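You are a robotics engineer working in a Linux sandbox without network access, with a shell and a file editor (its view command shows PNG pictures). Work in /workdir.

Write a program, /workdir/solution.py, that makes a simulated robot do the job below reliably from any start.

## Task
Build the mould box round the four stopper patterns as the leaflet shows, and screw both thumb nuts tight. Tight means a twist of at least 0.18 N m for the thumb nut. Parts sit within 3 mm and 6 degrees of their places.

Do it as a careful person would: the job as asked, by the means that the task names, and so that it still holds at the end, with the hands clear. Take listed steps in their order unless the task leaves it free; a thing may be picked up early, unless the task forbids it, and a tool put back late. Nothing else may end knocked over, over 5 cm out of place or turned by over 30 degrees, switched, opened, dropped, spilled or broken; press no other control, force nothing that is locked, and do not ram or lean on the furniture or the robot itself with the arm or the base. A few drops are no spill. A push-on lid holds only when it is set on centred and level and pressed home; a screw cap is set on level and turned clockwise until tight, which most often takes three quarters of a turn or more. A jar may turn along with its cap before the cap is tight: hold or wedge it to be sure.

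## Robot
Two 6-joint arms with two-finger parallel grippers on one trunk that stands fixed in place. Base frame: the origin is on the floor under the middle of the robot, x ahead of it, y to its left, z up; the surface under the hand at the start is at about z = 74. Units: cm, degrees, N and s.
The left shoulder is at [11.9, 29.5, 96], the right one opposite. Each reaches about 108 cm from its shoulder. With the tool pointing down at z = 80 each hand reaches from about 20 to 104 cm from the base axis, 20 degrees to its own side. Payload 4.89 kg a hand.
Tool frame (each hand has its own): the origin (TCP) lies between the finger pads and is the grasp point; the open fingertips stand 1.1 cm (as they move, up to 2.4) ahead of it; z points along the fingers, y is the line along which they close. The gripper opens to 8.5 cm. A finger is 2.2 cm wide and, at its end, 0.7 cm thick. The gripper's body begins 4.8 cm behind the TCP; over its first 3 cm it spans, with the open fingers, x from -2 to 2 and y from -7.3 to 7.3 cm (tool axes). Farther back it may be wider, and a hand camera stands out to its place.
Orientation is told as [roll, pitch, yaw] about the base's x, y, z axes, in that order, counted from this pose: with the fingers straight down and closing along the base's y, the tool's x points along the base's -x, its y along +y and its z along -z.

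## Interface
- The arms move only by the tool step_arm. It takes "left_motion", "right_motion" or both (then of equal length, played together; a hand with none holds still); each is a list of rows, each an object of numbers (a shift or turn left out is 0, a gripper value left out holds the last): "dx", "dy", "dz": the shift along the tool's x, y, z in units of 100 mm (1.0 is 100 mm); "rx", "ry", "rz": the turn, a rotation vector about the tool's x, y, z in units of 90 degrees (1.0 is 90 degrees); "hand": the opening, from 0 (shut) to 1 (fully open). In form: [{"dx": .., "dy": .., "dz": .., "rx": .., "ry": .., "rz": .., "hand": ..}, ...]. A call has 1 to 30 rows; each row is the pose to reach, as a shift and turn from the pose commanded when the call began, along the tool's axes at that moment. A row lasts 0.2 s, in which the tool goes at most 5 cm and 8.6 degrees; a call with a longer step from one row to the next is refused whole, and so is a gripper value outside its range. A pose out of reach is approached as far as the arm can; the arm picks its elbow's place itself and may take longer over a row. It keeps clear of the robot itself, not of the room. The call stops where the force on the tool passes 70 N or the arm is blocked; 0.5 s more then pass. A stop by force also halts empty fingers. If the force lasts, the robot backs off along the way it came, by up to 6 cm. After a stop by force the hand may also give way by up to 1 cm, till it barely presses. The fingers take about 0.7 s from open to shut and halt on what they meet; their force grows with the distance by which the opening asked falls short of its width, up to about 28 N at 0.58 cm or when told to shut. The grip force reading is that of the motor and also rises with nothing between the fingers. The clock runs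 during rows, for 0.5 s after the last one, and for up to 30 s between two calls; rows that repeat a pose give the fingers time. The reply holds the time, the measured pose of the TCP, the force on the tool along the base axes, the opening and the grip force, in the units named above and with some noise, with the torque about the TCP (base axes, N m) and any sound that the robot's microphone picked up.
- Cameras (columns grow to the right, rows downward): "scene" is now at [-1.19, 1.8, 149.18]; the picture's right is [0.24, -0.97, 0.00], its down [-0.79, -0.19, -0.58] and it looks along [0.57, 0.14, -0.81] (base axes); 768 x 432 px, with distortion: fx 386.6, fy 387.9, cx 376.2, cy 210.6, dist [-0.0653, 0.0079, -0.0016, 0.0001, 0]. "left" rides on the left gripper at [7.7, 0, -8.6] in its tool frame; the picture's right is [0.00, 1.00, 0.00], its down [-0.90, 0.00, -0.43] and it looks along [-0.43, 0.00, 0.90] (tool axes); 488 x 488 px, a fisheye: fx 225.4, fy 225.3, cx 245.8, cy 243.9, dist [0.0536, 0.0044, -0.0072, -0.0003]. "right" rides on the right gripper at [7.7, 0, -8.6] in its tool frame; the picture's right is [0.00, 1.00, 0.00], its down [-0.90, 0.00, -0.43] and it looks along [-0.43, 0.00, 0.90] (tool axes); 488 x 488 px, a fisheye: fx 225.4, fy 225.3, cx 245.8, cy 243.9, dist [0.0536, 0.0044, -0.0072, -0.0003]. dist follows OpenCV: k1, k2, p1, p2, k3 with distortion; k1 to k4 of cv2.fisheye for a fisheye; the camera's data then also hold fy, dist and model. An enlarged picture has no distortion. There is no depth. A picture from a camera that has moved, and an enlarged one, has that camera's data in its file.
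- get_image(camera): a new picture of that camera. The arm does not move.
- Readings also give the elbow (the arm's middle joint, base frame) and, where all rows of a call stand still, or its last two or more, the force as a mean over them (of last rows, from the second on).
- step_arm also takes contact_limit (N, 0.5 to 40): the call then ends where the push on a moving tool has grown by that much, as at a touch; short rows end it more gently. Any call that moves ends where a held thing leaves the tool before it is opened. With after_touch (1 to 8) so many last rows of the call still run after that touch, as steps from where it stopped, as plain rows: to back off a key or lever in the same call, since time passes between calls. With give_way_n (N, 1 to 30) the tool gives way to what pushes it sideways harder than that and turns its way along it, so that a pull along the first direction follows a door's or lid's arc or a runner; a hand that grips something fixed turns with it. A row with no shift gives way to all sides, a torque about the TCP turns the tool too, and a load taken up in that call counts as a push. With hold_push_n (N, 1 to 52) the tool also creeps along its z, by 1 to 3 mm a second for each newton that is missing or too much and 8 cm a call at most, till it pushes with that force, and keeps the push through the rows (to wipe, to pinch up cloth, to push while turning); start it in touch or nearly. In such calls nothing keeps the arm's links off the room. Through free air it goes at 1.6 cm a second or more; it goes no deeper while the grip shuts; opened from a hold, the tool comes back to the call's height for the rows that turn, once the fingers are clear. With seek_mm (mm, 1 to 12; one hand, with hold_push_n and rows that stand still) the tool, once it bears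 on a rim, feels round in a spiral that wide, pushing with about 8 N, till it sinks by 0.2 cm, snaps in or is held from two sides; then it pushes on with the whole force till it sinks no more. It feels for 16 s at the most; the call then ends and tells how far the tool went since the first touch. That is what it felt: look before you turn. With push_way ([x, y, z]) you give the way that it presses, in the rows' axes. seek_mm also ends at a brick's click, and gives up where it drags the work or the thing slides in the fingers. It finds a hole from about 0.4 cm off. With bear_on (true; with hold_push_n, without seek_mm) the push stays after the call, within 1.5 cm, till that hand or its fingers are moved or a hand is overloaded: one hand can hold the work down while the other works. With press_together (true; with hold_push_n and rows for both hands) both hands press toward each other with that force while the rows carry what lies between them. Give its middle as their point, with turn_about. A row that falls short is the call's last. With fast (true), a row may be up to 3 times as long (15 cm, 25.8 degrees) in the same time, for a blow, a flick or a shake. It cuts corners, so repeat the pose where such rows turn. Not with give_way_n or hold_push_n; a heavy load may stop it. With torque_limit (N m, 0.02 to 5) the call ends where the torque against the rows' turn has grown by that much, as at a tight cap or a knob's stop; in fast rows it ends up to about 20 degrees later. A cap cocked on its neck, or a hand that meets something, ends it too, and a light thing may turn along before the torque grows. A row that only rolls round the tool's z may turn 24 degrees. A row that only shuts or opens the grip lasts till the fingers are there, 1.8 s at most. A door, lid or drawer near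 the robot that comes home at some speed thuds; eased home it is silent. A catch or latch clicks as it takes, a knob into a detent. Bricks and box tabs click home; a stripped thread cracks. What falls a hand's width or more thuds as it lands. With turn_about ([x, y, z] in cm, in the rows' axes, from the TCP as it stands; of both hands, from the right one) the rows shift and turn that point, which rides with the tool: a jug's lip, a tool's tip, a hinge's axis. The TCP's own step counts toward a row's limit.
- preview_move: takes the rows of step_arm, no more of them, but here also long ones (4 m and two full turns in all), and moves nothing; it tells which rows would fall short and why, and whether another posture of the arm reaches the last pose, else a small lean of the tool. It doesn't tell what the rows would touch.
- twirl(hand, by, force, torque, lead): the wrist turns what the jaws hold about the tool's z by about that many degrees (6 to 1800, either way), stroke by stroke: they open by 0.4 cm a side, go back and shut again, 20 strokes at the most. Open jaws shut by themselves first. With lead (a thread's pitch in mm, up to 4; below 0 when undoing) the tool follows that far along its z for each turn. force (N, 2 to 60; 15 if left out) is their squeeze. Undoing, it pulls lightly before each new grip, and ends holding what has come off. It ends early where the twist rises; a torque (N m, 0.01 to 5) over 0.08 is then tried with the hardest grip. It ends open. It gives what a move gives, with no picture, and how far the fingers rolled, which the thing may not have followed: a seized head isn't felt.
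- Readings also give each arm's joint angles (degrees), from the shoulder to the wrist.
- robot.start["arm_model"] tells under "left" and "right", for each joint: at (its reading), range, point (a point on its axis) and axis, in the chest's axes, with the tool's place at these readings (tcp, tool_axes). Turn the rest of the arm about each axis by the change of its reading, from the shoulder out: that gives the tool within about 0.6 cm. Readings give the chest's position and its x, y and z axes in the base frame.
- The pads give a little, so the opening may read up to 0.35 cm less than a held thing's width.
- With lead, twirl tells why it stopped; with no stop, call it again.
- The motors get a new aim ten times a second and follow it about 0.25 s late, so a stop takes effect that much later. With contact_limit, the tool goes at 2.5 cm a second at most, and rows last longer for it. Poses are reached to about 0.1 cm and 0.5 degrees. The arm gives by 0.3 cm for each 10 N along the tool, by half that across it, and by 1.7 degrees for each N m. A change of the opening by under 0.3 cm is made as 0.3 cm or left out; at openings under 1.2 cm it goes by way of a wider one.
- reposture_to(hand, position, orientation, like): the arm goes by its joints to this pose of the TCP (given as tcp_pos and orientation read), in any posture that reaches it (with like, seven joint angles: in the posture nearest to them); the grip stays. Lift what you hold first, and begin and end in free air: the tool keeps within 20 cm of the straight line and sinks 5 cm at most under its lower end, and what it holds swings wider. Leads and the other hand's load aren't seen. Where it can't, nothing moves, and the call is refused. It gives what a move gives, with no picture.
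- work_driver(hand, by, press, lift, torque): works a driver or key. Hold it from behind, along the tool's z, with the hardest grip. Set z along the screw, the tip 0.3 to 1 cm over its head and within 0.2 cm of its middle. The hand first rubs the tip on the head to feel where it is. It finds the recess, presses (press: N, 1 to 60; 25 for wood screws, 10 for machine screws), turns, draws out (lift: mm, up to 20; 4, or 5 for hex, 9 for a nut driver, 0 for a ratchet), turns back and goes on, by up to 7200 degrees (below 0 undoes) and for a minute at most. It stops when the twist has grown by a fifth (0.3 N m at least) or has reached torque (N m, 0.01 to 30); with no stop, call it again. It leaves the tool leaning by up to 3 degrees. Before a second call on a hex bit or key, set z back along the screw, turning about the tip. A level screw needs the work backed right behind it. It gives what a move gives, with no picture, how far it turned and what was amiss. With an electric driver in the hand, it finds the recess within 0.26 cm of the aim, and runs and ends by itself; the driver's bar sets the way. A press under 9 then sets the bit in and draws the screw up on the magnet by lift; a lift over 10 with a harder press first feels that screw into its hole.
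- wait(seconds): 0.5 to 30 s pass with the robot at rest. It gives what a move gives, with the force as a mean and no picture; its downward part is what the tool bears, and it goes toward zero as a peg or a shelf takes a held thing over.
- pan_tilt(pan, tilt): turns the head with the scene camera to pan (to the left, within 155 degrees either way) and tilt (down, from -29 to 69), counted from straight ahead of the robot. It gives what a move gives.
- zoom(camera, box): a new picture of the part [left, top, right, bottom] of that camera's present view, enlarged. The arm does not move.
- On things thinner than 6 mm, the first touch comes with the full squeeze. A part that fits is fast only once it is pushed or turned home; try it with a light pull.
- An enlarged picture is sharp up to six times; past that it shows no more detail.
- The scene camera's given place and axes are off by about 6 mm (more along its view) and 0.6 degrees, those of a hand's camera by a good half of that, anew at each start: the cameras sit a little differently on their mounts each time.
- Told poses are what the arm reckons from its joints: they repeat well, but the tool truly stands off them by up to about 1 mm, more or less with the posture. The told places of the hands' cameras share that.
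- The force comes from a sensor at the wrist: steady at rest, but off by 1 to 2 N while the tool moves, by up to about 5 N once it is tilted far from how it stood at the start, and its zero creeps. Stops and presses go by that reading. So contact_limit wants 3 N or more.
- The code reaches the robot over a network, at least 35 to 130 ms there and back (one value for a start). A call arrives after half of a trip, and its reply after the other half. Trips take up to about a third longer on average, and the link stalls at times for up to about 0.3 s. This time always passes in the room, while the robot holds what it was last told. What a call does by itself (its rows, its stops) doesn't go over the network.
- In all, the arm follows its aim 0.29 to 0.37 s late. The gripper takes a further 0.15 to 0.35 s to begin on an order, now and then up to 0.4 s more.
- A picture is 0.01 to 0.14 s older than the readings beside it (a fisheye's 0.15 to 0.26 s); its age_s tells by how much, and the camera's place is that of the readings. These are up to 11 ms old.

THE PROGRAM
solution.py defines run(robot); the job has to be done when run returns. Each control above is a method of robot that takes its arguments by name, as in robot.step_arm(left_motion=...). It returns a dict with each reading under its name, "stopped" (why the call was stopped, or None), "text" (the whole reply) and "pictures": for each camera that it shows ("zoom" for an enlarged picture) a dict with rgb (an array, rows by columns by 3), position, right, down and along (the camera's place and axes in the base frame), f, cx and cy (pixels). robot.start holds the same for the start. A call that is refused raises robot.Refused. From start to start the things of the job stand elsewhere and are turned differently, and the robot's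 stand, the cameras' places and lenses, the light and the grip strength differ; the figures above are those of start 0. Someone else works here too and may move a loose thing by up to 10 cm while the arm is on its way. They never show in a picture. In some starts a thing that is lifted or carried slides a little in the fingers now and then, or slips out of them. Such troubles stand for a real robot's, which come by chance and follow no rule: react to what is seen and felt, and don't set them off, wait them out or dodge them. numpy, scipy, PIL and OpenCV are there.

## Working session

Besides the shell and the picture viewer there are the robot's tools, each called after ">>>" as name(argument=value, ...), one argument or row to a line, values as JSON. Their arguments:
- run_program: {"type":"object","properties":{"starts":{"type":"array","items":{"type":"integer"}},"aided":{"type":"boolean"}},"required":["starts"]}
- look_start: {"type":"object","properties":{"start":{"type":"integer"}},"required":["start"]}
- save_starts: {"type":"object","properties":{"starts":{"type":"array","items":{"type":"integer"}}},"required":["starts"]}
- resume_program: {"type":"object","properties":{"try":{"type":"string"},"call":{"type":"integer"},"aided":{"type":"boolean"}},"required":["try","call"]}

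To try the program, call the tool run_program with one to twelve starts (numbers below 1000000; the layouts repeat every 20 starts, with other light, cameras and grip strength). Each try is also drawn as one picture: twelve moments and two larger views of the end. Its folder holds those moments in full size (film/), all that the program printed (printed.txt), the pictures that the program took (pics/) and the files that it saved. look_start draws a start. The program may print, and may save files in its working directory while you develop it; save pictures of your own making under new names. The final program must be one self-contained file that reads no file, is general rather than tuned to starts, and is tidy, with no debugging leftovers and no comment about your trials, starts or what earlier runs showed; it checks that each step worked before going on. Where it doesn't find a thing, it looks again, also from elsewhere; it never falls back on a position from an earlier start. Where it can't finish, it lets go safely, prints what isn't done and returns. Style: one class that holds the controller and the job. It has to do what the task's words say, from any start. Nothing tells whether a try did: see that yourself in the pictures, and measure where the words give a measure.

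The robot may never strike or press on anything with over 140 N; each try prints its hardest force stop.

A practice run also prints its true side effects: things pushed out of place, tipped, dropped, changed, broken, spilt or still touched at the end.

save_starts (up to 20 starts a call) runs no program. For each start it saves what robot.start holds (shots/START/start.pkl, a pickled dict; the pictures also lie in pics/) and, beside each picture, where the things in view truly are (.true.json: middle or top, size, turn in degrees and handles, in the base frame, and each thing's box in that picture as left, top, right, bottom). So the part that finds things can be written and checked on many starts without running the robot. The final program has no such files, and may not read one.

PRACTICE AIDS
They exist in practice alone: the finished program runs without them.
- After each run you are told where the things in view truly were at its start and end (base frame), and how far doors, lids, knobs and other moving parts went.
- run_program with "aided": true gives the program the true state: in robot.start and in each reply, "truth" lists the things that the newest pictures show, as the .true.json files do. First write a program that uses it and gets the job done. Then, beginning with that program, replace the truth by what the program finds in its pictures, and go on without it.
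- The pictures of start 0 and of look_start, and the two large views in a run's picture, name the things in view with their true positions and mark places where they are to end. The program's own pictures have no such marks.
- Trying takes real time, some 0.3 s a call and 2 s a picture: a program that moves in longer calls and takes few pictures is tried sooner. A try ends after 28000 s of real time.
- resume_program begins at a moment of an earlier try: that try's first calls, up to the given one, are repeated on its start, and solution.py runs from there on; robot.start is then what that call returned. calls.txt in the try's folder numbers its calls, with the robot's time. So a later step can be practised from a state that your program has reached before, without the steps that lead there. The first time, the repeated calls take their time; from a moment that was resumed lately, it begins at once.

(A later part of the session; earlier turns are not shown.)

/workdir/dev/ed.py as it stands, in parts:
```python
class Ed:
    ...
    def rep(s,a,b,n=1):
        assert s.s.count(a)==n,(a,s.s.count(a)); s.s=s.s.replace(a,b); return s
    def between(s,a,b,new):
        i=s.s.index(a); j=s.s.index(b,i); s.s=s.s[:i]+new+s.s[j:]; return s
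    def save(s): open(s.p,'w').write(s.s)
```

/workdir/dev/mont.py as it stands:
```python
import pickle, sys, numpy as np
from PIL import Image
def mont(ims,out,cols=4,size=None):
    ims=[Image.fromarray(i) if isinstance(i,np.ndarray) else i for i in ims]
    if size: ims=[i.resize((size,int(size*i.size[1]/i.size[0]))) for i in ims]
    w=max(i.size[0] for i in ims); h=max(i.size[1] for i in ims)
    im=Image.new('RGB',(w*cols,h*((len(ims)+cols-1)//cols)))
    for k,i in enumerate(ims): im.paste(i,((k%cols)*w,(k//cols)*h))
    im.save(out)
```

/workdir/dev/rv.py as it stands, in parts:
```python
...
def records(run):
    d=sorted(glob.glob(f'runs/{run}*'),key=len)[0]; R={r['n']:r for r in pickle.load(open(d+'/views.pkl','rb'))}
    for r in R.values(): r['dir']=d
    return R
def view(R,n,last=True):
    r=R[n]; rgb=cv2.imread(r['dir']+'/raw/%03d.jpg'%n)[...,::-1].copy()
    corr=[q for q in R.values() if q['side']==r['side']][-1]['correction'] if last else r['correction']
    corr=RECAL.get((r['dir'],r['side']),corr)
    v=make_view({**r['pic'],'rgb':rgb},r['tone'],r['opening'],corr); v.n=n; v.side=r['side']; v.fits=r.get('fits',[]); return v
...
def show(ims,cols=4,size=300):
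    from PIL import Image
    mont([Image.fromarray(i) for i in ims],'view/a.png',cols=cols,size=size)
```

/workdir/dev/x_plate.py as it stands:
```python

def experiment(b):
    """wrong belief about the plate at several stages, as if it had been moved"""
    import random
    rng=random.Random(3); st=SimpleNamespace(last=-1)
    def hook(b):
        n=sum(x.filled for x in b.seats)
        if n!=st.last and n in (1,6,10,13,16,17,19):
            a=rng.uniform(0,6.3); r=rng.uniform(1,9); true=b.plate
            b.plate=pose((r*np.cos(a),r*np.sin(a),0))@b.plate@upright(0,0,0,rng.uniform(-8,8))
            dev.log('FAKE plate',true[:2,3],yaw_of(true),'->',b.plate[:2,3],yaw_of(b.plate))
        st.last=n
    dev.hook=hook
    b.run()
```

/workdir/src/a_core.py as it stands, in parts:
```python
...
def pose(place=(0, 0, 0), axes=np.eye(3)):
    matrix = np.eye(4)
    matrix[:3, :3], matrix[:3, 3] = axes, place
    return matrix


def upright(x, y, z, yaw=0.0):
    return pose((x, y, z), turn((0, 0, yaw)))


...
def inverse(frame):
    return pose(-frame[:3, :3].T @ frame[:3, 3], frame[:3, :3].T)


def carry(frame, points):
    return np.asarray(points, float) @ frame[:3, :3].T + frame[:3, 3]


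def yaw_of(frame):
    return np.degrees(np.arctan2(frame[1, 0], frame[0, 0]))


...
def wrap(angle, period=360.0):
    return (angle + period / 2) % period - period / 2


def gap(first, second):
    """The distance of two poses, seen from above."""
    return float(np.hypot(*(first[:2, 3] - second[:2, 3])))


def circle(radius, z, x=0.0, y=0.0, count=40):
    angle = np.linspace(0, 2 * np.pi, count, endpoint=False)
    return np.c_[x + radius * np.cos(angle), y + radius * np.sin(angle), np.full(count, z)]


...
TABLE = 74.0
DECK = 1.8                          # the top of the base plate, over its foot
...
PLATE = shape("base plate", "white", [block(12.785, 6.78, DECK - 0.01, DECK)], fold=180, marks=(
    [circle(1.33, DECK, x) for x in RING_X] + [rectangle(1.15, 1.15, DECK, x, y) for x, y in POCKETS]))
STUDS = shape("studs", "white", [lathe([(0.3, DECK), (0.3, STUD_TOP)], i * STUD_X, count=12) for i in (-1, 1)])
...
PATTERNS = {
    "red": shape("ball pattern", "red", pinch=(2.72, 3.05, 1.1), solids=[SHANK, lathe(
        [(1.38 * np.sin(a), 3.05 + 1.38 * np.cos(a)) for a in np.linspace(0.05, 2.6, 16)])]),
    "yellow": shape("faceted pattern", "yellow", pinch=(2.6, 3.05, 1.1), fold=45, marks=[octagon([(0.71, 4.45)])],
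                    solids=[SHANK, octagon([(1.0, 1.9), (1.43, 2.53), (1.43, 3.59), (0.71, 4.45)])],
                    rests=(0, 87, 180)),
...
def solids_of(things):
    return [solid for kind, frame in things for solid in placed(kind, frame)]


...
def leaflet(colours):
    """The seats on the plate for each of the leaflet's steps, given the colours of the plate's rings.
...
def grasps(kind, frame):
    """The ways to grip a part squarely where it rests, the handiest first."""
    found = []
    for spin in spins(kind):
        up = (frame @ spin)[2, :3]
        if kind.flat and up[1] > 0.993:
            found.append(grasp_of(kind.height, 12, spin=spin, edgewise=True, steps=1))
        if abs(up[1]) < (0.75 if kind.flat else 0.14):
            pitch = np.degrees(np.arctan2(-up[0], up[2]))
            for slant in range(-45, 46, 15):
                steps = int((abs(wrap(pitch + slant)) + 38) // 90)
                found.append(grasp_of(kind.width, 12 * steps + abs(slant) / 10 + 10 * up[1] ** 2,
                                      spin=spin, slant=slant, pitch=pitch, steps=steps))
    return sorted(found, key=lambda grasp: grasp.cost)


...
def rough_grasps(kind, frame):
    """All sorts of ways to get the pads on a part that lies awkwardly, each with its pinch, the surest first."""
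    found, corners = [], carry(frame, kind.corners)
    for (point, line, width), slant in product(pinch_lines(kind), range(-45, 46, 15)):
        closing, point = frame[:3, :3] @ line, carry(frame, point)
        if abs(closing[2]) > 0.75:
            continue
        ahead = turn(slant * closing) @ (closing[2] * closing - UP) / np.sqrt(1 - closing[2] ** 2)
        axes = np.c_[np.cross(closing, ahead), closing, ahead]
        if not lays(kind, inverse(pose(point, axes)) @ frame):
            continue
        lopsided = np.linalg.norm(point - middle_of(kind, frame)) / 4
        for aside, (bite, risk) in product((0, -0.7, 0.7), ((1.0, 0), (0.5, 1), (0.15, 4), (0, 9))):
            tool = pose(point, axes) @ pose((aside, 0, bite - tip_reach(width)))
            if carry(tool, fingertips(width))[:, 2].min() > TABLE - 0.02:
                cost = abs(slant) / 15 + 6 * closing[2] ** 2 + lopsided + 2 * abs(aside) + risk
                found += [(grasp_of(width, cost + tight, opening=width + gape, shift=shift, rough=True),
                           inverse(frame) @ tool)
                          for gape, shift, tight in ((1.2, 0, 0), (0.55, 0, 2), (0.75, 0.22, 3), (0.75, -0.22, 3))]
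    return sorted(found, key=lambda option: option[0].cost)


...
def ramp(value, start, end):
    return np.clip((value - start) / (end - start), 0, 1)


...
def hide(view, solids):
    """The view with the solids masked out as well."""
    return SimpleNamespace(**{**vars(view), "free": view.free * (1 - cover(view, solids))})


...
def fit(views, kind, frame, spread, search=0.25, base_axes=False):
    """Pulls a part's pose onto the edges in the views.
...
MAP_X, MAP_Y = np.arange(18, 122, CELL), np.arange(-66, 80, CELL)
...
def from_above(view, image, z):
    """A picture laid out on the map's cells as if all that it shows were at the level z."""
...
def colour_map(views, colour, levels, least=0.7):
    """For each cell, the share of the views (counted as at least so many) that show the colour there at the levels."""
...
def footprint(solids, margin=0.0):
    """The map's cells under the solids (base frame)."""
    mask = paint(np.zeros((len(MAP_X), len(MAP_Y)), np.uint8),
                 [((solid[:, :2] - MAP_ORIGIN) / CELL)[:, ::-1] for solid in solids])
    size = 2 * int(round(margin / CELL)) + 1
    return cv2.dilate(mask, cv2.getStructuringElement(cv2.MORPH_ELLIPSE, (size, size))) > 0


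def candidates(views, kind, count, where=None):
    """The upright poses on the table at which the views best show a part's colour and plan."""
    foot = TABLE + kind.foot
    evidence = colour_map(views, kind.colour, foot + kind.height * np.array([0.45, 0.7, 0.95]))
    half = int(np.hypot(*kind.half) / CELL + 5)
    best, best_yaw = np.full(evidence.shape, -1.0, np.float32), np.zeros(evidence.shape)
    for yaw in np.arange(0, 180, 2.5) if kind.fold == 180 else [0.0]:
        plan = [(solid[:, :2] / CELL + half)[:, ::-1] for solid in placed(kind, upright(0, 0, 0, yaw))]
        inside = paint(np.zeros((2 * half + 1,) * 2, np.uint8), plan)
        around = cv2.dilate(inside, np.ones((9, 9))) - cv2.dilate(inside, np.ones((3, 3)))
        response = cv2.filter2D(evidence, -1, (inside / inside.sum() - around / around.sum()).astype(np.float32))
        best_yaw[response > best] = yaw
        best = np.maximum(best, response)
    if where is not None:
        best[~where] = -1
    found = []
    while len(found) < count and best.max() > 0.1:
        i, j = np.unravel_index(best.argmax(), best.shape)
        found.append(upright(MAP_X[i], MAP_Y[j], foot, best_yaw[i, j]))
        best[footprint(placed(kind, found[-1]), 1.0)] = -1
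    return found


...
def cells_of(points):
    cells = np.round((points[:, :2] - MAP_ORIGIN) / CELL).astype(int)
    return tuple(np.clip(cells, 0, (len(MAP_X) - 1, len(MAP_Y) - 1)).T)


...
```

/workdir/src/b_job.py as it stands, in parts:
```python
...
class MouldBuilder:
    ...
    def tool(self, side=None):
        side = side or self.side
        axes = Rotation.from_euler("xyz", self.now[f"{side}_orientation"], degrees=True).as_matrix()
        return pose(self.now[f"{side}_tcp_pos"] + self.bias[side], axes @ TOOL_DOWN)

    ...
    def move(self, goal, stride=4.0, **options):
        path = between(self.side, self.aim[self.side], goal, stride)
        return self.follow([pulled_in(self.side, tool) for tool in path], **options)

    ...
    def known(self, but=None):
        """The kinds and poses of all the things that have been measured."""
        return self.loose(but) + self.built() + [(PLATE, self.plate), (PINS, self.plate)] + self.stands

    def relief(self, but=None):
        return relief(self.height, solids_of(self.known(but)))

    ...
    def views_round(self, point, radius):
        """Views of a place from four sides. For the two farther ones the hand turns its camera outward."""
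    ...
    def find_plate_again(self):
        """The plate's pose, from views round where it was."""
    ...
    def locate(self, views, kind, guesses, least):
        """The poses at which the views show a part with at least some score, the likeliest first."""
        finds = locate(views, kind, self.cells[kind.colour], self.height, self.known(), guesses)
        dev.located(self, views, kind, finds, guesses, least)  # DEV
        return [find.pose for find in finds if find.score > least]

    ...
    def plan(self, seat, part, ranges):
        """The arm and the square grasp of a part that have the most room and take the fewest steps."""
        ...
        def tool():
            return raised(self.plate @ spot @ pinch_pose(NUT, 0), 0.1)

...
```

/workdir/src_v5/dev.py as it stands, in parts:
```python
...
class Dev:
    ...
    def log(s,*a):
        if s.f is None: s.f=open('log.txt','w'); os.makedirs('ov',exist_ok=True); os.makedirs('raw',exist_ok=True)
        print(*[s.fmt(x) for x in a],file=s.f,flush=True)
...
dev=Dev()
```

```bash
cd /workdir && cat > dev/t50.py <<'EOF'
import sys; sys.path[:0]=['dev']
from rv import *
for run,ns,fake,true in (('017_start50',range(201,205),(73.77,-2.76,94.8),(71.23,1.33)),('017_start43',range(210,214),(62.17,6.83,92.43),(59.62,10.91))):
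    R=records(run); views=[view(R,n) for n in ns]; plate=upright(fake[0],fake[1],74,fake[2])
    seats=sum(leaflet(list(PATTERNS))[:4],[])
    built0=[(STUDS,plate)]+[(s.kind,plate@s.pose) for s in seats]
    t=time.time()
    guesses=[plate]+candidates(views,PLATE,2,footprint([circle(13,0,*plate[:2,3])]))
    for aside in (0,-1.5,1.5,-3,3):
      for g in guesses:
        frame=g@upright(0,0,0,180*(abs(wrap(yaw_of(g)-yaw_of(plate)))>90))@pose((0,aside,0))
        for search in (1.5,.8,.4):
            built=[carry(frame@inverse(plate),s) for s in solids_of(built0)]
            frame,support=fit([hide(v,built) for v in views],PLATE,frame,(2,2,0,0,0,5),search)
        print(run,aside,g[:2,3],frame[:2,3],round(yaw_of(frame),1),round(support,2))
    print(time.time()-t,true)
EOF
python dev/t50.py
```

```text
017_start50 0 [73.77 -2.76] [73.85 -2.71] 92.5 0.33
017_start50 0 [68.4  0.9] [68.9   0.93] 92.5 0.37
017_start50 0 [85.5  1.2] [85.71  1.02] 175.3 0.28
017_start50 -1.5 [73.77 -2.76] [75.04 -2.69] 92.1 0.3
017_start50 -1.5 [68.4  0.9] [71.25  1.04] 92.7 0.63
017_start50 -1.5 [85.5  1.2] [86.2   2.55] 176.8 0.26
017_start50 1.5 [73.77 -2.76] [71.43 -2.82] 92.8 0.36
017_start50 1.5 [68.4  0.9] [67.68  0.89] 92.3 0.34
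017_start50 1.5 [85.5  1.2] [85.2  -0.45] 177.8 0.28
017_start50 -3 [73.77 -2.76] [75.9  -2.82] 96.8 0.23
017_start50 -3 [68.4  0.9] [71.25  1.04] 92.7 0.63
017_start50 -3 [85.5  1.2] [85.72  3.97] 176.4 0.25
017_start50 3 [73.77 -2.76] [71.43 -2.82] 92.8 0.37
017_start50 3 [68.4  0.9] [65.48  0.77] 92.6 0.29
017_start50 3 [85.5  1.2] [85.44 -1.86] 177.1 0.25
2.6872057914733887 (71.23, 1.33)
017_start43 0 [62.17  6.83] [62.05  7.11] 90.3 0.36
017_start43 0 [56.7 10.8] [56.94 10.91] 90.3 0.45
017_start43 0 [73.5  9. ] [73.83  8.97] 177.2 0.3
017_start43 -1.5 [62.17  6.83] [63.39  6.86] 94.7 0.27
017_start43 -1.5 [56.7 10.8] [58.19 10.92] 90.3 0.48
017_start43 -1.5 [73.5  9. ] [73.7  10.62] 176.2 0.3
017_start43 1.5 [62.17  6.83] [59.69  6.42] 92.3 0.24
017_start43 1.5 [56.7 10.8] [55.89 10.91] 90.2 0.41
017_start43 1.5 [73.5  9. ] [73.62  7.89] 175.0 0.3
017_start43 -3 [62.17  6.83] [65.19  7.09] 95.7 0.21
017_start43 -3 [56.7 10.8] [59.58 10.92] 90.1 0.68
017_start43 -3 [73.5  9. ] [73.91 11.4 ] 173.4 0.33
017_start43 3 [62.17  6.83] [59.59  7.1 ] 90.1 0.38
017_start43 3 [56.7 10.8] [53.82 10.9 ] 90.2 0.33
017_start43 3 [73.5  9. ] [73.35  5.82] 176.0 0.33
2.666180372238159 (59.62, 10.91)
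```

```bash
cd /workdir && python - <<'EOF'
import sys; sys.path[:0]=['dev']
from ed import Ed
e=Ed('src/b_job.py')
e.between('    def find_plate_again(self):','    def locate(self',
'''    def find_plate_again(self):
        """The plate's pose, from views round where it was. The box on it makes it seem to stand off to one side."""
        views, fits = self.views_round(self.plate[:3, 3], 24), []
        guesses = [self.plate] + candidates(views, PLATE, 2, footprint([circle(13, 0, *self.plate[:2, 3])]))
        for guess, aside in product(guesses, (0, -1.5, 1.5, -3, 3)):
            frame = guess @ upright(0, aside, 0, 180 * (abs(wrap(yaw_of(guess) - yaw_of(self.plate))) > 90))
            for search in (1.5, 0.8, 0.4):
                built = [carry(frame @ inverse(self.plate), solid) for solid in solids_of(self.built())]
                frame, support = fit([hide(view, built) for view in views], PLATE, frame, (2, 2, 0, 0, 0, 5), search)
            fits.append((support, frame))
        support, frame = max(fits, key=lambda option: option[0])
        dev.log("plate again", frame[:3, 3], yaw_of(frame), np.array([fit[0] for fit in fits]))  # DEV
        if support < 0.5:
            raise LookupError("the base plate was not found again")
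        return frame

''').save()
EOF
./build.sh dev/x_plate.py && cat build.sh dev/x_drop.py src/dev.py
```

```text
#!/bin/bash
# build.sh [final | path/to/experiment.py]
cd /workdir
if [ "$1" = final ]; then cat src/a_core.py src/b_job.py | grep -v '# DEV$' > solution.py
else cat src/a_core.py src/b_job.py src/dev.py $1 > solution.py; fi
python -c "import ast;ast.parse(open('solution.py').read())" && python -m pyflakes solution.py 2>/dev/null | head


import random
DROP_P={'locating dome':.3,'corner post':.3,'long wall':.5,'short wall':.5,'clamp bar':.7,'thumb nut':.5,'funnel':.8}
DROP_SEED=3
REPEATS=5
def experiment(b):
    rng=random.Random(int(1000*b.now['left_tcp_pos'][0]+b.now['right_tcp_pos'][1]*77)+DROP_SEED)
    st=SimpleNamespace(pending=None,last=-1)
    def hook(b):
        n=sum(x.filled for x in b.seats)
        if n!=st.last and tilt_of(b.work.pose)<5 and rng.random()<DROP_P.get(b.held.kind.name,.3): st.pending=0 if rng.random()<.2 else rng.randint(2,10)
        st.last=n
    dev.hook=hook; orig=b.step
    def step(shifts,opening=None,**options):
        if st.pending is None or not b.held:
            st.pending=None; return orig(shifts,opening,**options)
        if st.pending>=len(shifts): st.pending=len(shifts)-1
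        k=st.pending; st.pending=None
        shifts=(shifts+[shifts[-1]]*2)[:min(k+2,30)] if k else [pose()]*3
        rows=[dict(zip(("dx","dy","dz","rx","ry","rz"),(step_of(s)/ROW_UNITS).tolist())) for s in shifts]
        rows[k]['hand']=min((b.opening()+1.0)/8.5,1)
        reply=dict(b.robot.step_arm(**{f"{b.side}_motion":rows})); reply['stopped']='left the tool (dev)'
        dev.log('DROP',b.held.kind.name,'row',k,b.tool()[:3,3],np.array(reply[b.side+'_tcp_pos']))
        dev.step(b,reply,len(rows),options,b.aim[b.side]@shifts[-1])
        return b.take(reply)
    b.step=step
    b.run()


import os, pickle, time, traceback
class Dev:
    def __init__(s):
        s.f=None; s.n=0; s.calls=0; s.t0=time.time(); s.pics=[]; s.hook=None
    def fmt(s,a):
        if isinstance(a,np.ndarray): return np.array2string(a,precision=2,suppress_small=True,separator=',',max_line_width=200).replace(' ','')
        if isinstance(a,(float,np.floating)): return '%.2f'%a
        return str(a)
    def log(s,*a):
        if s.f is None: s.f=open('log.txt','w'); os.makedirs('ov',exist_ok=True); os.makedirs('raw',exist_ok=True)
        print(*[s.fmt(x) for x in a],file=s.f,flush=True)
    def step(s,b,r,n,options,aim):
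        s.calls+=1; h=b.side; s.truth=r.get('truth',getattr(s,'truth',None))
        head=r['text'].split('time:')[0].strip().replace('\n',' ')
        s.log('   .',s.calls,h[0],'t%.0f'%r['time'],'n%d'%n,{k:v for k,v in options.items() if k!='push_way'} or '' if isinstance(options,dict) else options,np.array(r[h+'_tcp_pos'])+b.bias[h],np.array(r[h+'_orientation']),'e',np.array(r[h+'_tcp_pos'])+b.bias[h]-aim[:3,3],'F',np.array(r[h+'_ft_force']),'M',np.array(r[h+'_moment']),'w',r[h+'_gripper_width'],r[h+'_gripper_force'],'STOP '+str(r['stopped']).replace('the commanded pose is now the measured one','').replace('the force on the tool changed by as much as was asked','touch').split('; the commanded')[0] if r['stopped'] else '',('rolled %s'%r.get('fingers rolled')) if 'twirl' in options else '', *[f'{k}={v}' for k,v in r.items() if 'sound' in k or 'heard' in k])
    def picture(s,b,view,picture):
        s.calls+=1; s.n+=1; view.n=s.n
        if s.f is None: s.log('start')
        cv2.imwrite('raw/%03d.jpg'%s.n,picture['rgb'][...,::-1],[cv2.IMWRITE_JPEG_QUALITY,96])
        s.pics.append(dict(n=s.n,call=s.calls,side=b.side,pic={k:v for k,v in picture.items() if k!='rgb'},tone=b.tone[b.side],opening=b.opening(),correction=b.correction[b.side]))
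    def fit(s,b,tag,view,kind,before,after,quality,support):
        d=inverse(before)@after
        s.log('  fit',tag,'#%d'%view.n,kind.name,after[:3,3],'yaw',yaw_of(after),'d',d[:3,3],turn_vector(d),'q',float(quality),'sup',float(support))
        s.pics[-1].setdefault('fits',[]).append(dict(tag=tag,kind=kind.name,before=before,after=after,free=np.packbits(view.free>0)))
        s.overlay(tag,view,kind,after,quality,support)
    def overlay(s,tag,view,kind,after,quality,support):
        im=(255*(view.rgb/255.)**.75*(.6+.4*view.free[...,None])).astype(np.uint8)
        for u in project(view,carry(after,trace(view,kind,after)[0])):
            if 0<=u[0]<487 and 0<=u[1]<487: im[int(round(u[1])),int(round(u[0]))]=(0,255,255)
        cv2.putText(im,'%d %s %s q%.2f s%.2f'%(view.n,tag,kind.name,quality,support),(4,16),0,.5,(255,255,0))
        cv2.imwrite('ov/%03d_%s.jpg'%(view.n,tag),im[...,::-1],[cv2.IMWRITE_JPEG_QUALITY,93])
    def survey(s,b):
        s.log('survey plate',b.plate[:2,3],yaw_of(b.plate),' '.join('%s%.2f(%.0f,%.0f)'%(p.kind.name[:3],getattr(p,'quality',0),*p.pose[:2,3]) for p in b.parts))
        im=cv2.applyColorMap(np.clip(b.height*8+(b.height>0)*30,0,255).astype(np.uint8),cv2.COLORMAP_TURBO); im[footprint(solids_of(b.known()))]=255
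        cv2.imwrite('ov/%03d_map.png'%s.n,im[::-1,::-1])
    def located(s,b,views,kind,finds,likely,least):
        frame=finds[0].pose if finds and finds[0].score>least else None
        s.log('located',kind.name,[v.n for v in views],*(['none'] if frame is None else [middle_of(kind,frame),'tilt',tilt_of(frame),'yaw',yaw_of(frame)]),'scores',*[float(f.score) for f in finds[:3]])
        s.pics[-1]['search']=dict(kind=kind.name,views=[v.n for v in views],free=[np.packbits(v.free>0) for v in views],frame=frame,low=np.packbits(b.cells[kind.colour]),likely=likely,plate=b.plate,built=solids_of(b.built()),loose=solids_of(b.loose()))
        if finds and len(views)<5:
            for v in views: s.overlay('loc',v,kind,finds[0].pose,0,finds[0].score)
    def plan(s,p):
        g=p.grasp; k=p.part.kind
        s.log("plan",k.name,p.side,middle_of(k,p.part.pose),"pitch",g.pitch,"slant",g.slant,"edge",g.edgewise,"steps",g.steps,"room",p.room,"cost",p.cost,"direct",p.spot is not None,*(["DRAG",g.way] if g.way is not None else ["ROUGH w",g.width,"open",g.opening,"shift",g.shift,"base",g.cost,"z",(p.part.pose@p.pinch)[:3,2],"y",(p.part.pose@p.pinch)[:3,1]] if g.rough else []))
        return p
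    def lifted(s,b):
        if s.hook: s.hook(b)
    def run(s,cls,robot):
        b=cls(robot)
        try: (experiment(b) if 'experiment' in globals() else b.run())
        except Exception as e:
            s.log(traceback.format_exc()); print('EXC',repr(e))
        s.log('END filled',sum(x.filled for x in b.seats),'calls',s.calls,'real',time.time()-s.t0,'sim',b.now['time'])
        pickle.dump(s.pics,open('views.pkl','wb'))
dev=Dev()
```

>>> run_program(
  starts=[50,43],
)

```text
start 50: the program ran to its end; ended at 2333 s after 834 calls; force stops 0; side effects: none; picture: runs/018_start50/film.png
truly, at the start (base frame, cm): mould box base middle [71.1, 1.2, 78.8], turned -87.0 degrees; ball stopper pattern middle [53.8, -31.2, 76.2], turned -79.0 degrees; faceted stopper pattern middle [52.9, -38.4, 76.2], turned 161.0 degrees; pointed stopper pattern middle [67.6, -25.8, 76.5], turned -119.0 degrees; drum stopper pattern middle [81.2, -24.7, 76.0], turned 73.0 degrees; locating dome middle [80.3, -14.4, 74.9], turned 17.0 degrees; locating dome middle [81.0, -9.6, 74.9], turned 14.0 degrees; locating dome middle [76.7, -19.3, 74.9], turned -136.0 degrees; corner post middle [103.5, 25.8, 77.5], turned -24.0 degrees; corner post middle [91.1, 30.6, 77.5], turned -82.0 degrees; corner post middle [61.3, 35.2, 77.5], turned -121.0 degrees; corner post middle [58.2, -5.3, 77.5], turned 156.0 degrees; long wall middle [71.2, 29.3, 77.5], turned -110.0 degrees; long wall middle [75.4, 27.8, 77.5], turned -110.0 degrees; short wall middle [81.1, 30.9, 77.5], turned -110.0 degrees; short wall middle [77.9, 21.8, 77.5], turned -110.0 degrees
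truly, at the end (base frame, cm): mould box base middle [71.0, 1.2, 78.8], turned -87.0 degrees; ball stopper pattern middle [70.8, 6.2, 78.0], turned 14.0 degrees; faceted stopper pattern middle [71.0, 2.9, 78.0], turned 49.0 degrees; pointed stopper pattern middle [71.2, -0.6, 78.3], turned -16.0 degrees; drum stopper pattern middle [71.3, -4.0, 77.8], turned -163.0 degrees; locating dome middle [68.5, -2.4, 76.7], turned -69.0 degrees; locating dome middle [73.9, -2.1, 76.7], turned 1.0 degrees; locating dome middle [68.1, 4.4, 76.7], turned -132.0 degrees; corner post middle [74.8, 9.9, 78.3], turned 2.0 degrees; corner post middle [75.7, -7.1, 78.3], turned -87.0 degrees; corner post middle [66.4, 9.5, 78.3], turned -87.0 degrees; corner post middle [67.3, -7.5, 78.3], turned 93.0 degrees; long wall middle [75.3, 1.4, 78.8], turned 93.0 degrees; long wall middle [66.9, 0.9, 78.8], turned 93.0 degrees; short wall middle [71.6, -7.3, 78.8], turned -177.0 degrees; short wall middle [70.7, 9.7, 78.8], turned -177.0 degrees
Stopped: the base plate was not found again
Not done: 1 x funnel

start 43: the program ran to its end; ended at 1415 s after 739 calls; force stops 0; side effects: none; picture: runs/018_start43/film.png
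truly, at the start (base frame, cm): mould box base middle [59.6, 10.8, 78.8], turned -90.0 degrees; ball stopper pattern middle [57.9, -31.1, 76.2], turned -151.0 degrees; faceted stopper pattern middle [52.3, -8.0, 76.2], turned -11.0 degrees; pointed stopper pattern middle [37.2, 3.6, 76.5], turned 1.0 degrees; drum stopper pattern middle [45.8, -13.2, 76.0], turned 24.0 degrees; locating dome middle [46.6, 9.6, 74.9], turned -125.0 degrees; locating dome middle [40.5, -13.0, 74.9], turned 2.0 degrees; locating dome middle [40.3, 10.7, 74.9], turned -16.0 degrees; locating dome middle [57.4, -6.2, 74.9], turned -109.0 degrees; corner post middle [43.4, 31.8, 77.5], turned -89.0 degrees; corner post middle [72.9, 24.6, 77.5], turned -25.0 degrees; corner post middle [39.2, 19.6, 77.5], turned -39.0 degrees; corner post middle [84.8, 46.9, 77.5], turned -104.0 degrees; long wall middle [55.1, 41.3, 77.5], turned -86.0 degrees; long wall middle [59.5, 41.6, 77.5], turned -86.0 degrees; short wall middle [63.6, 46.7, 77.5], turned -86.0 degrees
truly, at the end (base frame, cm): mould box base middle [59.6, 10.8, 78.8], turned -90.0 degrees; ball stopper pattern middle [59.6, 15.9, 78.0], turned -76.0 degrees; faceted stopper pattern middle [59.6, 12.5, 78.0], turned -90.0 degrees; pointed stopper pattern middle [59.6, 9.1, 78.3], turned -55.0 degrees; drum stopper pattern middle [59.6, 5.7, 77.8], turned 92.0 degrees; locating dome middle [56.9, 7.4, 76.7], turned -94.0 degrees; locating dome middle [62.3, 14.2, 76.7], turned 48.0 degrees; locating dome middle [56.8, 14.1, 76.7], turned 15.0 degrees; locating dome middle [62.3, 7.4, 76.7], turned -49.0 degrees; corner post middle [63.8, 19.3, 78.3], turned -90.0 degrees; corner post middle [55.3, 19.3, 78.3], turned 0.0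 degrees; corner post middle [63.9, 2.3, 78.3], turned 0.0 degrees; corner post middle [55.4, 2.3, 78.3], turned -89.0 degrees; long wall middle [63.9, 10.9, 78.8], turned 90.0 degrees; long wall middle [55.4, 10.8, 78.8], turned 90.0 degrees; short wall middle [59.6, 2.3, 78.8], turned -180.0 degrees
Stopped: the base plate was not found again
Not done: 2 x thumb nut, 1 x funnel, tightening the thumb nuts
```

```bash
cd /workdir; for s in 50 43; do grep -E "FAKE|plate again|fit plate|TROUBLE|=====" runs/018_start$s/log.txt | cut -c1-200 | awk '/FAKE/{n++} n>=5' | head -36; echo; done
```

```text
FAKE plate [71.22,1.33] 92.57 -> [73.77,-2.76] 94.79
  fit plate #206 base plate [73.58,-2.77,73.99] yaw 96.30 d [0.,0.19,-0.05] [0.,0.,1.5] q 0.00 sup 0.13
plate again [71.27,1.09,74.] 92.53 [0.47,0.38,0.54,0.29,0.36,0.46,1.,0.42,1.,0.31,0.25,0.2,0.19,0.21,0.2]
  fit plate #211 base plate [71.23,1.1,73.99] yaw 92.56 d [0.01,0.04,-0.01] [0.,-0.,0.03] q 0.00 sup 0.98
  fit plate #213 base plate [71.22,1.1,74.01] yaw 92.58 d [-0.,0.01,0.03] [0.,0.,0.02] q 0.00 sup 1.00
===== thumb nut [-11.2,0.]
FAKE plate [71.22,1.1] 92.58 -> [74.76,6.04] 98.47
  fit plate #219 base plate [74.79,6.05,74.] yaw 96.70 d [0.,-0.03,-0.01] [0.,0.,-1.77] q 0.00 sup 0.24
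plate again [71.28,1.08,74.] 92.58 [0.23,0.2,0.32,0.23,0.5,0.49,0.49,0.43,1.,0.4,0.48,0.33,0.34,0.36,0.3]
  fit plate #224 base plate [71.23,1.09,74.03] yaw 92.59 d [0.01,0.05,0.03] [0.,0.,0.02] q 0.00 sup 1.00
  fit plate #226 base plate [71.23,1.11,74.01] yaw 92.60 d [0.03,-0.,-0.01] [-0.,-0.,0.] q 0.00 sup 1.00
===== thumb nut [11.2,0.]
  fit plate #232 base plate [71.25,1.09,74.02] yaw 92.54 d [-0.03,-0.02,0.01] [0.,-0.,-0.06] q 0.00 sup 0.96
  fit plate #234 base plate [71.25,1.07,74.03] yaw 92.54 d [-0.02,0.,0.01] [-0.,0.,0.] q 0.00 sup 1.00
===== tighten
  fit plate #237 base plate [71.13,1.32,74.04] yaw 92.80 d [0.26,0.1,0.] [0.,0.,0.26] q 0.00 sup 0.99
  fit plate #239 base plate [71.2,1.35,74.03] yaw 92.81 d [0.02,-0.07,-0.01] [-0.,0.,0.01] q 0.00 sup 1.00
  fit plate #241 base plate [71.15,1.32,74.03] yaw 92.80 d [-0.03,0.05,0.] [0.,-0.,-0.01] q 0.00 sup 0.98
  fit plate #243 base plate [71.14,1.33,74.03] yaw 92.96 d [0.02,0.01,0.] [-0.,0.,0.16] q 0.00 sup 1.00
  fit plate #245 base plate [71.11,1.34,74.04] yaw 92.93 d [0.01,0.03,0.01] [0.,-0.,-0.02] q 0.00 sup 0.99
  fit plate #247 base plate [71.14,1.34,74.03] yaw 92.97 d [-0.,-0.03,-0.01] [-0.,0.,0.04] q 0.00 sup 1.00
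===== funnel [0.,0.]
FAKE plate [71.14,1.34] 92.97 -> [64.3,0.27] 95.72
  fit plate #252 base plate [64.13,0.44,74.01] yaw 95.92 d [0.18,0.15,-0.03] [0.,-0.,0.2] q 0.00 sup 0.13
plate again [62.1,0.66,74.03] 92.78 [0.19,0.4,0.43,0.3,0.43,0.21,0.4,0.43,0.38,0.43,0.23,0.21,0.15,0.22,0.15]
TROUBLE LookupError('the base plate was not found again')
===== funnel [0.,0.]
  fit plate #261 base plate [64.14,0.43,74.] yaw 96.03 d [0.17,0.14,-0.04] [0.,-0.,0.32] q 0.00 sup 0.12
plate again [62.07,0.64,74.] 92.73 [0.4,0.4,0.43,0.32,0.43,0.22,0.39,0.43,0.42,0.43,0.23,0.22,0.15,0.21,0.15]
TROUBLE LookupError('the base plate was not found again')
===== funnel [0.,0.]
  fit plate #270 base plate [64.06,0.44,74.] yaw 95.76 d [0.19,0.22,-0.04] [0.,-0.,0.05] q 0.00 sup 0.13
plate again [62.12,0.66,74.03] 92.67 [0.41,0.41,0.43,0.31,0.43,0.19,0.41,0.43,0.3,0.43,0.23,0.22,0.13,0.22,0.15]
TROUBLE LookupError('the base plate was not found again')
===== funnel [0.,0.]
  fit plate #279 base plate [64.15,0.39,74.] yaw 96.11 d [0.13,0.13,-0.03] [0.,-0.,0.39] q 0.00 sup 0.10

FAKE plate [59.63,10.92] 90.25 -> [62.18,6.84] 92.48
  fit plate #192 base plate [62.22,6.63,74.02] yaw 92.12 d [-0.21,-0.03,-0.01] [-0.,0.,-0.35] q 0.00 sup 0.39
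plate again [59.58,10.91,74.] 90.22 [0.42,0.35,0.35,0.29,0.4,0.55,0.66,0.44,0.99,0.36,0.37,0.34,0.35,0.36,0.35]
  fit plate #197 base plate [59.62,10.9,73.99] yaw 90.24 d [-0.01,-0.03,-0.01] [-0.,0.,0.03] q 0.00 sup 1.00
  fit plate #199 base plate [59.62,10.9,74.01] yaw 90.24 d [-0.,-0.,0.02] [-0.,-0.,-0.] q 0.00 sup 1.00
===== thumb nut [-11.2,0.]
FAKE plate [59.62,10.9] 90.24 -> [63.16,15.84] 96.13
  fit plate #205 base plate [63.26,15.78,74.] yaw 94.74 d [-0.07,-0.1,-0.] [-0.,-0.,-1.39] q 0.00 sup 0.27
plate again [59.5,15.37,74.01] 90.29 [0.21,0.2,0.21,0.29,0.46,0.41,0.29,0.41,0.37,0.31,0.21,0.2,0.18,0.22,0.16]
TROUBLE LookupError('the base plate was not found again')
===== thumb nut [-11.2,0.]
  fit plate #214 base plate [63.04,15.85,74.] yaw 94.87 d [0.02,0.11,-0.01] [0.,-0.,-1.26] q 0.00 sup 0.33
plate again [52.62,10.9,74.] 90.28 [0.25,0.23,0.24,0.32,0.43,0.51,0.34,0.47,0.33,0.36,0.17,0.2,0.21,0.19,0.21]
  fit plate #219 base plate [52.47,10.87,74.] yaw 90.54 d [-0.03,0.15,-0.] [0.,-0.,0.26] q 0.00 sup 0.16
plate again [56.91,10.94,74.] 90.18 [0.27,0.44,0.45,0.29,0.46,0.27,0.44,0.46,0.46,0.46,0.19,0.18,0.13,0.2,0.11]
TROUBLE LookupError('the base plate was not found again')
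===== thumb nut [-11.2,0.]
  fit plate #228 base plate [52.51,10.87,74.] yaw 90.84 d [-0.03,0.11,-0.] [0.,-0.,0.56] q 0.00 sup 0.17
plate again [56.9,10.91,74.] 90.21 [0.32,0.45,0.46,0.35,0.46,0.32,0.45,0.46,0.49,0.46,0.19,0.18,0.13,0.19,0.15]
TROUBLE LookupError('the base plate was not found again')
===== thumb nut [-11.2,0.]
  fit plate #237 base plate [52.44,10.8,74.] yaw 90.13 d [-0.1,0.18,-0.] [0.,-0.,-0.15] q 0.00 sup 0.18
plate again [50.72,10.89,74.] 90.20 [0.33,0.43,0.48,0.36,0.48,0.32,0.43,0.48,0.47,0.48,0.18,0.18,0.13,0.18,0.13]
TROUBLE LookupError('the base plate was not found again')
TROUBLE LookupError('the thumb nut slipped out of the fingers')
===== thumb nut [-11.2,0.]
  fit plate #273 base plate [52.61,10.8,74.] yaw 90.43 d [-0.1,0.01,0.] [0.,-0.,0.15] q 0.00 sup 0.27
plate again [56.85,10.83,74.] 90.15 [0.25,0.41,0.45,0.45,0.45,0.4,0.41,0.45,0.45,0.45,0.25,0.21,0.2,0.21,0.2]
TROUBLE LookupError('the base plate was not found again')
```

```bash
cd /workdir && grep -c "is not where it was" runs/0{0[5-9],1[0-2]}*/log.txt | grep -v ":0" ; cat > dev/t50.py <<'EOF'
import sys; sys.path[:0]=['dev']
from rv import *
import a_core
cases=[('017_start50',201,(73.77,-2.76,94.8),4),('017_start43',210,(62.17,6.83,92.43),4),('018_start50',253,(64.3,.27,95.72),6),('018_start50',220,(74.76,6.04,98.47),5),('018_start43',206,(63.16,15.84,96.13),5),('018_start43',215,(63.16,15.84,96.13),5),('018_start43',229,(52.6,10.9,90.2),5),('017_start50',53,(71.59,6.43,90.6),0),('017_start50',98,(66.46,-2.59,85.71),1),('017_start50',139,(78.86,1.77,88.83),2)]
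ims=[]
for run,n,fake,k in cases:
    R=records(run); views=[view(R,m) for m in range(n,n+4)]; plate=upright(fake[0],fake[1],74,fake[2])
    cm=a_core.colour_map
    ev=1-np.clip(3*cm(views,'table',[TABLE+DECK]),0,1); ev*=sum(from_above(v,v.free,TABLE+DECK) for v in views)>1.5
    a_core.colour_map=lambda *a,**k: ev
    g=candidates(views,PLATE,2,footprint([circle(13,0,*plate[:2,3])]))
    a_core.colour_map=cm
    print(run,n,[(x[:2,3],round(yaw_of(x),1)) for x in g])
    i,j=cells_of(plate[None,:3,3]); ims.append((255*np.dstack([ev[i[0]-90:i[0]+90,j[0]-90:j[0]+90][::-1,::-1]]*3)).astype(np.uint8))
show(ims,5,250)
EOF
python dev/t50.py
```

```text
runs/011_start11/log.txt:1
runs/011_start8/log.txt:1
runs/012_start0/log.txt:1
runs/012_start10/log.txt:1
runs/012_start15/log.txt:1
runs/012_start17/log.txt:1
runs/012_start2/log.txt:1
runs/012_start4/log.txt:5
017_start50 201 [(array([71.7,  1.2]), np.float64(90.0)), (array([ 72. , -12.9]), np.float64(90.0))]
017_start43 210 [(array([59.7, 10.8]), np.float64(90.0)), (array([60. , -3.3]), np.float64(90.0))]
018_start50 253 [(array([71.1,  1.2]), np.float64(92.5)), (array([63. ,  5.4]), np.float64(20.0))]
018_start50 220 [(array([71.4,  1.2]), np.float64(92.5)), (array([72.9, 17.4]), np.float64(77.5))]
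018_start43 206 [(array([59.7, 10.8]), np.float64(90.0)), (array([59.7, 26.7]), np.float64(90.0))]
018_start43 215 [(array([59.7, 10.8]), np.float64(90.0)), (array([59.7, 26.1]), np.float64(90.0))]
018_start43 229 [(array([59.7, 11.1]), np.float64(90.0)), (array([51.6, 15.3]), np.float64(20.0))]
017_start50 53 [(array([71.4,  1.2]), np.float64(92.5)), (array([70.2, 15. ]), np.float64(95.0))]
017_start50 98 [(array([71.1,  1.2]), np.float64(92.5)), (array([ 71.7, -12.9]), np.float64(92.5))]
017_start50 139 [(array([71.1,  1.5]), np.float64(92.5)), (array([91.8, -0.3]), np.float64(90.0))]
```

View /workdir/view/a.png

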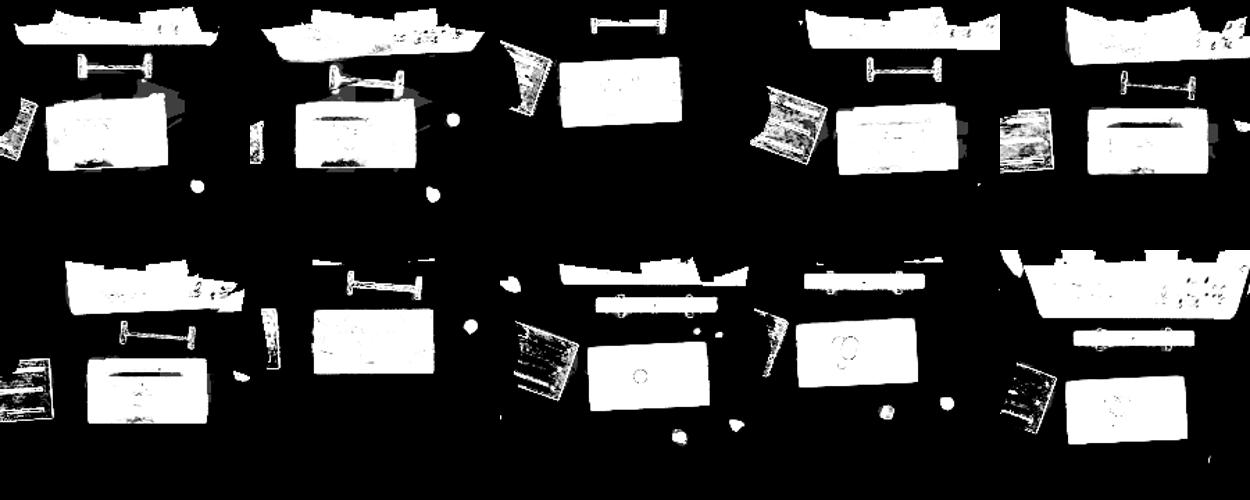

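```bash
cd /workdir && python - <<'EOF'
import sys; sys.path[:0]=['dev']
from ed import Ed
e=Ed('src/a_core.py')
e.rep('''def candidates(views, kind, count, where=None):
    """The upright poses on the table at which the views best show a part's colour and plan."""
    foot = TABLE + kind.foot
    evidence = colour_map(views, kind.colour, foot + kind.height * np.array([0.45, 0.7, 0.95]))
    half''','''def candidates(views, kind, count, where=None):
    """The upright poses on the table at which the views best show a part's colour and plan."""
    levels = TABLE + kind.foot + kind.height * np.array([0.45, 0.7, 0.95])
    return best_places(colour_map(views, kind.colour, levels), kind, count, where)


def covered_map(views, z):
    """For each cell, how surely something at the level z hides the table from all the views."""
    return ramp(colour_map(views, "table", [z]), 0.33, 0) * (sum(from_above(view, view.free, z) for view in views) > 1.5)


def best_places(evidence, kind, count, where):
    """The upright poses on the table at which a part's plan best fits a patch of a map."""
    half''')
e.rep("found.append(upright(MAP_X[i], MAP_Y[j], foot, best_yaw[i, j]))","found.append(upright(MAP_X[i], MAP_Y[j], TABLE + kind.foot, best_yaw[i, j]))").save()
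e=Ed('src/b_job.py')
e.between('    def find_plate_again(self):','            for search in (1.5',
'''    def find_plate_again(self):
        """The plate's pose, from views round where it was."""
        views, fits, near = self.views_round(self.plate[:3, 3], 24), [], footprint([circle(13, 0, *self.plate[:2, 3])])
        for guess in [self.plate] + best_places(covered_map(views, TABLE + DECK), PLATE, 2, near):
            frame = guess @ upright(0, 0, 0, 180 * (abs(wrap(yaw_of(guess) - yaw_of(self.plate))) > 90))
''')
e.rep("if support < 0.5:\n            raise LookupError(\"the base plate was not found again\")","if support < 0.55:\n            raise LookupError(\"the base plate was not found again\")").save()
EOF
cat > dev/t50.py <<'EOF'
import sys; sys.path[:0]=['dev']
from rv import *
cases=[('017_start50',201,(73.77,-2.76,94.8),4),('017_start43',210,(62.17,6.83,92.43),4),('018_start50',253,(64.3,.27,95.72),6),('018_start50',220,(74.76,6.04,98.47),5),('018_start43',206,(63.16,15.84,96.13),5),('018_start43',215,(63.16,15.84,96.13),5),('018_start43',229,(52.6,10.9,90.2),5),('017_start50',53,(71.59,6.43,90.6),0),('017_start50',98,(66.46,-2.59,85.71),1),('017_start50',139,(78.86,1.77,88.83),2)]
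for run,n,fake,k in cases:
    R=records(run); views=[view(R,m) for m in range(n,n+4)]; plate=upright(fake[0],fake[1],74,fake[2])
    built0=[(STUDS,plate)]+[(s.kind,plate@s.pose) for s in sum(leaflet(list(PATTERNS))[:k],[])]
    out=[]
    for g in [plate]+best_places(covered_map(views,TABLE+DECK),PLATE,2,footprint([circle(13,0,*plate[:2,3])])):
        frame=g@upright(0,0,0,180*(abs(wrap(yaw_of(g)-yaw_of(plate)))>90))
        for search in (1.5,.8,.4):
            built=[carry(frame@inverse(plate),s) for s in solids_of(built0)]
            frame,support=fit([hide(v,built) for v in views],PLATE,frame,(2,2,0,0,0,5),search)
        out.append('%s %.1f %.2f'%(frame[:2,3],yaw_of(frame),support))
    print(run,n,out)
EOF
python dev/t50.py; grep -n "slipped" runs/018*/log.txt
```

```text
017_start50 201 ['[73.85 -2.71] 92.5 0.33', '[71.25  1.04] 92.7 0.63', '[ 71.95 -12.77] 93.0 0.15']
017_start43 210 ['[62.05  7.11] 90.3 0.36', '[59.58 10.92] 90.1 0.68', '[59.63 -3.71] 90.2 0.23']
018_start50 253 ['[64.88  0.66] 97.1 0.27', '[71.15  1.11] 93.0 0.99', '[62.35  5.24] 16.0 0.21']
018_start50 220 ['[74.56  6.27] 96.1 0.26', '[71.28  1.08] 92.6 1.00', '[72.39 17.58] 77.7 0.31']
018_start43 206 ['[62.99 16.08] 98.5 0.24', '[59.52 10.85] 90.3 0.98', '[59.44 26.52] 90.4 0.32']
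018_start43 215 ['[63.34 16.01] 97.0 0.27', '[59.62 10.93] 90.3 0.96', '[59.57 26.35] 90.2 0.33']
018_start43 229 ['[52.87 10.87] 90.5 0.32', '[59.59 10.92] 90.2 0.97', '[51.57 14.82] 21.0 0.19']
017_start50 53 ['[71.02  6.51] 92.7 0.36', '[71.27  1.07] 92.7 0.96', '[70.58 15.79] 92.7 0.31']
017_start50 98 ['[66.41 -2.24] 86.7 0.17', '[71.27  1.07] 92.6 0.99', '[ 71.93 -13.6 ] 92.6 0.27']
017_start50 139 ['[78.42  1.52] 90.2 0.36', '[71.25  1.34] 92.6 0.88', '[92.   -0.39] 90.1 0.32']
runs/018_start43/log.txt:700:TROUBLE LookupError('the thumb nut slipped out of the fingers')
```

```bash
cd /workdir && ./build.sh final && awk 'length>120{print NR": "$0}' solution.py; cat > dev/lint.py <<'EOF'
import ast,re,collections
src=open('solution.py').read(); t=ast.parse(src)
names=collections.Counter(re.findall(r'[A-Za-z_][A-Za-z_0-9]*',src))
print('once:',[n.name for n in ast.walk(t) if isinstance(n,(ast.FunctionDef,ast.ClassDef)) and names[n.name]<2],
 [x.id for n in t.body if isinstance(n,ast.Assign) for tg in n.targets for x in ast.walk(tg) if isinstance(x,ast.Name) and names[x.id]<2],
 [a.asname or a.name for n in t.body if isinstance(n,(ast.Import,ast.ImportFrom)) for a in n.names if names[a.asname or a.name]<2])
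import builtins
glob={n.name for n in t.body if isinstance(n,(ast.FunctionDef,ast.ClassDef))}|{x.id for n in t.body if isinstance(n,ast.Assign) for tg in n.targets for x in ast.walk(tg) if isinstance(x,ast.Name)}|{a.asname or a.name for n in t.body if isinstance(n,(ast.Import,ast.ImportFrom)) for a in n.names}|set(dir(builtins))
fs=[n for n in t.body if isinstance(n,ast.FunctionDef)]+[m for n in t.body if isinstance(n,ast.ClassDef) for m in n.body if isinstance(m,ast.FunctionDef)]
for f in fs:
    st={x.id for x in ast.walk(f) if isinstance(x,ast.Name) and isinstance(x.ctx,ast.Store)}|{x.arg for x in ast.walk(f) if isinstance(x,ast.arg)}|{x.name for x in ast.walk(f) if isinstance(x,(ast.FunctionDef,ast.ExceptHandler)) and x is not f}
    ld={x.id for x in ast.walk(f) if isinstance(x,ast.Name) and isinstance(x.ctx,ast.Load)}
    if st-ld-{'_','self',None}: print('unused in',f.name,st-ld-{'_','self',None})
    if ld-st-glob: print('UNDEFINED in',f.name,ld-st-glob)
    if f.end_lineno-f.lineno>40: print('long',f.name,f.end_lineno-f.lineno)
print('classes',[n.name for n in ast.walk(t) if isinstance(n,ast.ClassDef)],'lines',src.count('\n'))
EOF
python dev/lint.py; grep -n "dev\b" solution.py
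```

```text
942:     return ramp(colour_map(views, "table", [z]), 0.33, 0) * (sum(from_above(view, view.free, z) for view in views) > 1.5)
1124:     """The rack (a list of its kind and pose) and the walls in its slots, of which either outer row may hold the short ones."""
1655:         failures = sum(gap(tool, other) < 2 and abs(tool[:3, 1] @ other[:3, 1]) > 0.9 and tool[:3, 2] @ other[:3, 2] > 0.9
1681:         ranges, unknown = relief(self.height, solids_of(self.known(part) + [(kind, part.pose)])), relief(self.height, [])
1722:         """The plan for the next of some seats. A part that lies over the plate goes first, one that is hemmed in last."""
1798:         if self.move(tool @ pose((0, 0, 0.9 if grasp.edgewise else 0.7)), stride=0.08, contact_limit=4) or grasp.edgewise:
once: ['__init__'] [] []
unused in rough_grasps {'corners'}
classes ['MouldBuilder'] lines 2092
```

```bash
cd /workdir && python - <<'EOF'
import sys; sys.path[:0]=['dev']
from ed import Ed
e=Ed('src/a_core.py')
e.rep('''    return ramp(colour_map(views, "table", [z]), 0.33, 0) * (sum(from_above(view, view.free, z) for view in views) > 1.5)
''','''    seen = sum(from_above(view, view.free, z) for view in views) > 1.5
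    return ramp(colour_map(views, "table", [z]), 0.33, 0) * seen
''')
e.rep('''"""The rack (a list of its kind and pose) and the walls in its slots, of which either outer row may hold the short ones."""''','''"""The rack, as a list of its kind and pose, and the walls in its slots. Both are empty if it is not seen."""''')
e.rep("    found, corners = [], carry(frame, kind.corners)\n","    found = []\n")
e.save()
e=Ed('src/b_job.py')
e.rep('''        failures = sum(gap(tool, other) < 2 and abs(tool[:3, 1] @ other[:3, 1]) > 0.9 and tool[:3, 2] @ other[:3, 2] > 0.9
                       for other in self.failed_grips)
''','''        failures = sum(gap(tool, other) < 2 and min(abs(tool[:3, 1] @ other[:3, 1]), tool[:3, 2] @ other[:3, 2]) > 0.9
                       for other in self.failed_grips)
''')
e.rep('''        ranges, unknown = relief(self.height, solids_of(self.known(part) + [(kind, part.pose)])), relief(self.height, [])
''','''        ranges = relief(self.height, solids_of(self.known(part) + [(kind, part.pose)]))
        unknown = relief(self.height, [])
''')
e.rep('''"""The plan for the next of some seats. A part that lies over the plate goes first, one that is hemmed in last."""''','''"""The plan for the next of some seats. A part that lies on the plate goes first, one hemmed in last."""''')
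e.rep('''        if self.move(tool @ pose((0, 0, 0.9 if grasp.edgewise else 0.7)), stride=0.08, contact_limit=4) or grasp.edgewise:
''','''        touched = self.move(tool @ pose((0, 0, 0.9 if grasp.edgewise else 0.7)), stride=0.08, contact_limit=4)
        if touched or grasp.edgewise:
''')
e.save()
EOF
./build.sh final && awk 'length>120{print NR": "$0}' solution.py; python dev/lint.py; cp solution.py final_v6.py; rm -rf src_v6; cp -r src src_v6; ./build.sh
```

```text
once: ['__init__'] [] []
classes ['MouldBuilder'] lines 2095
```

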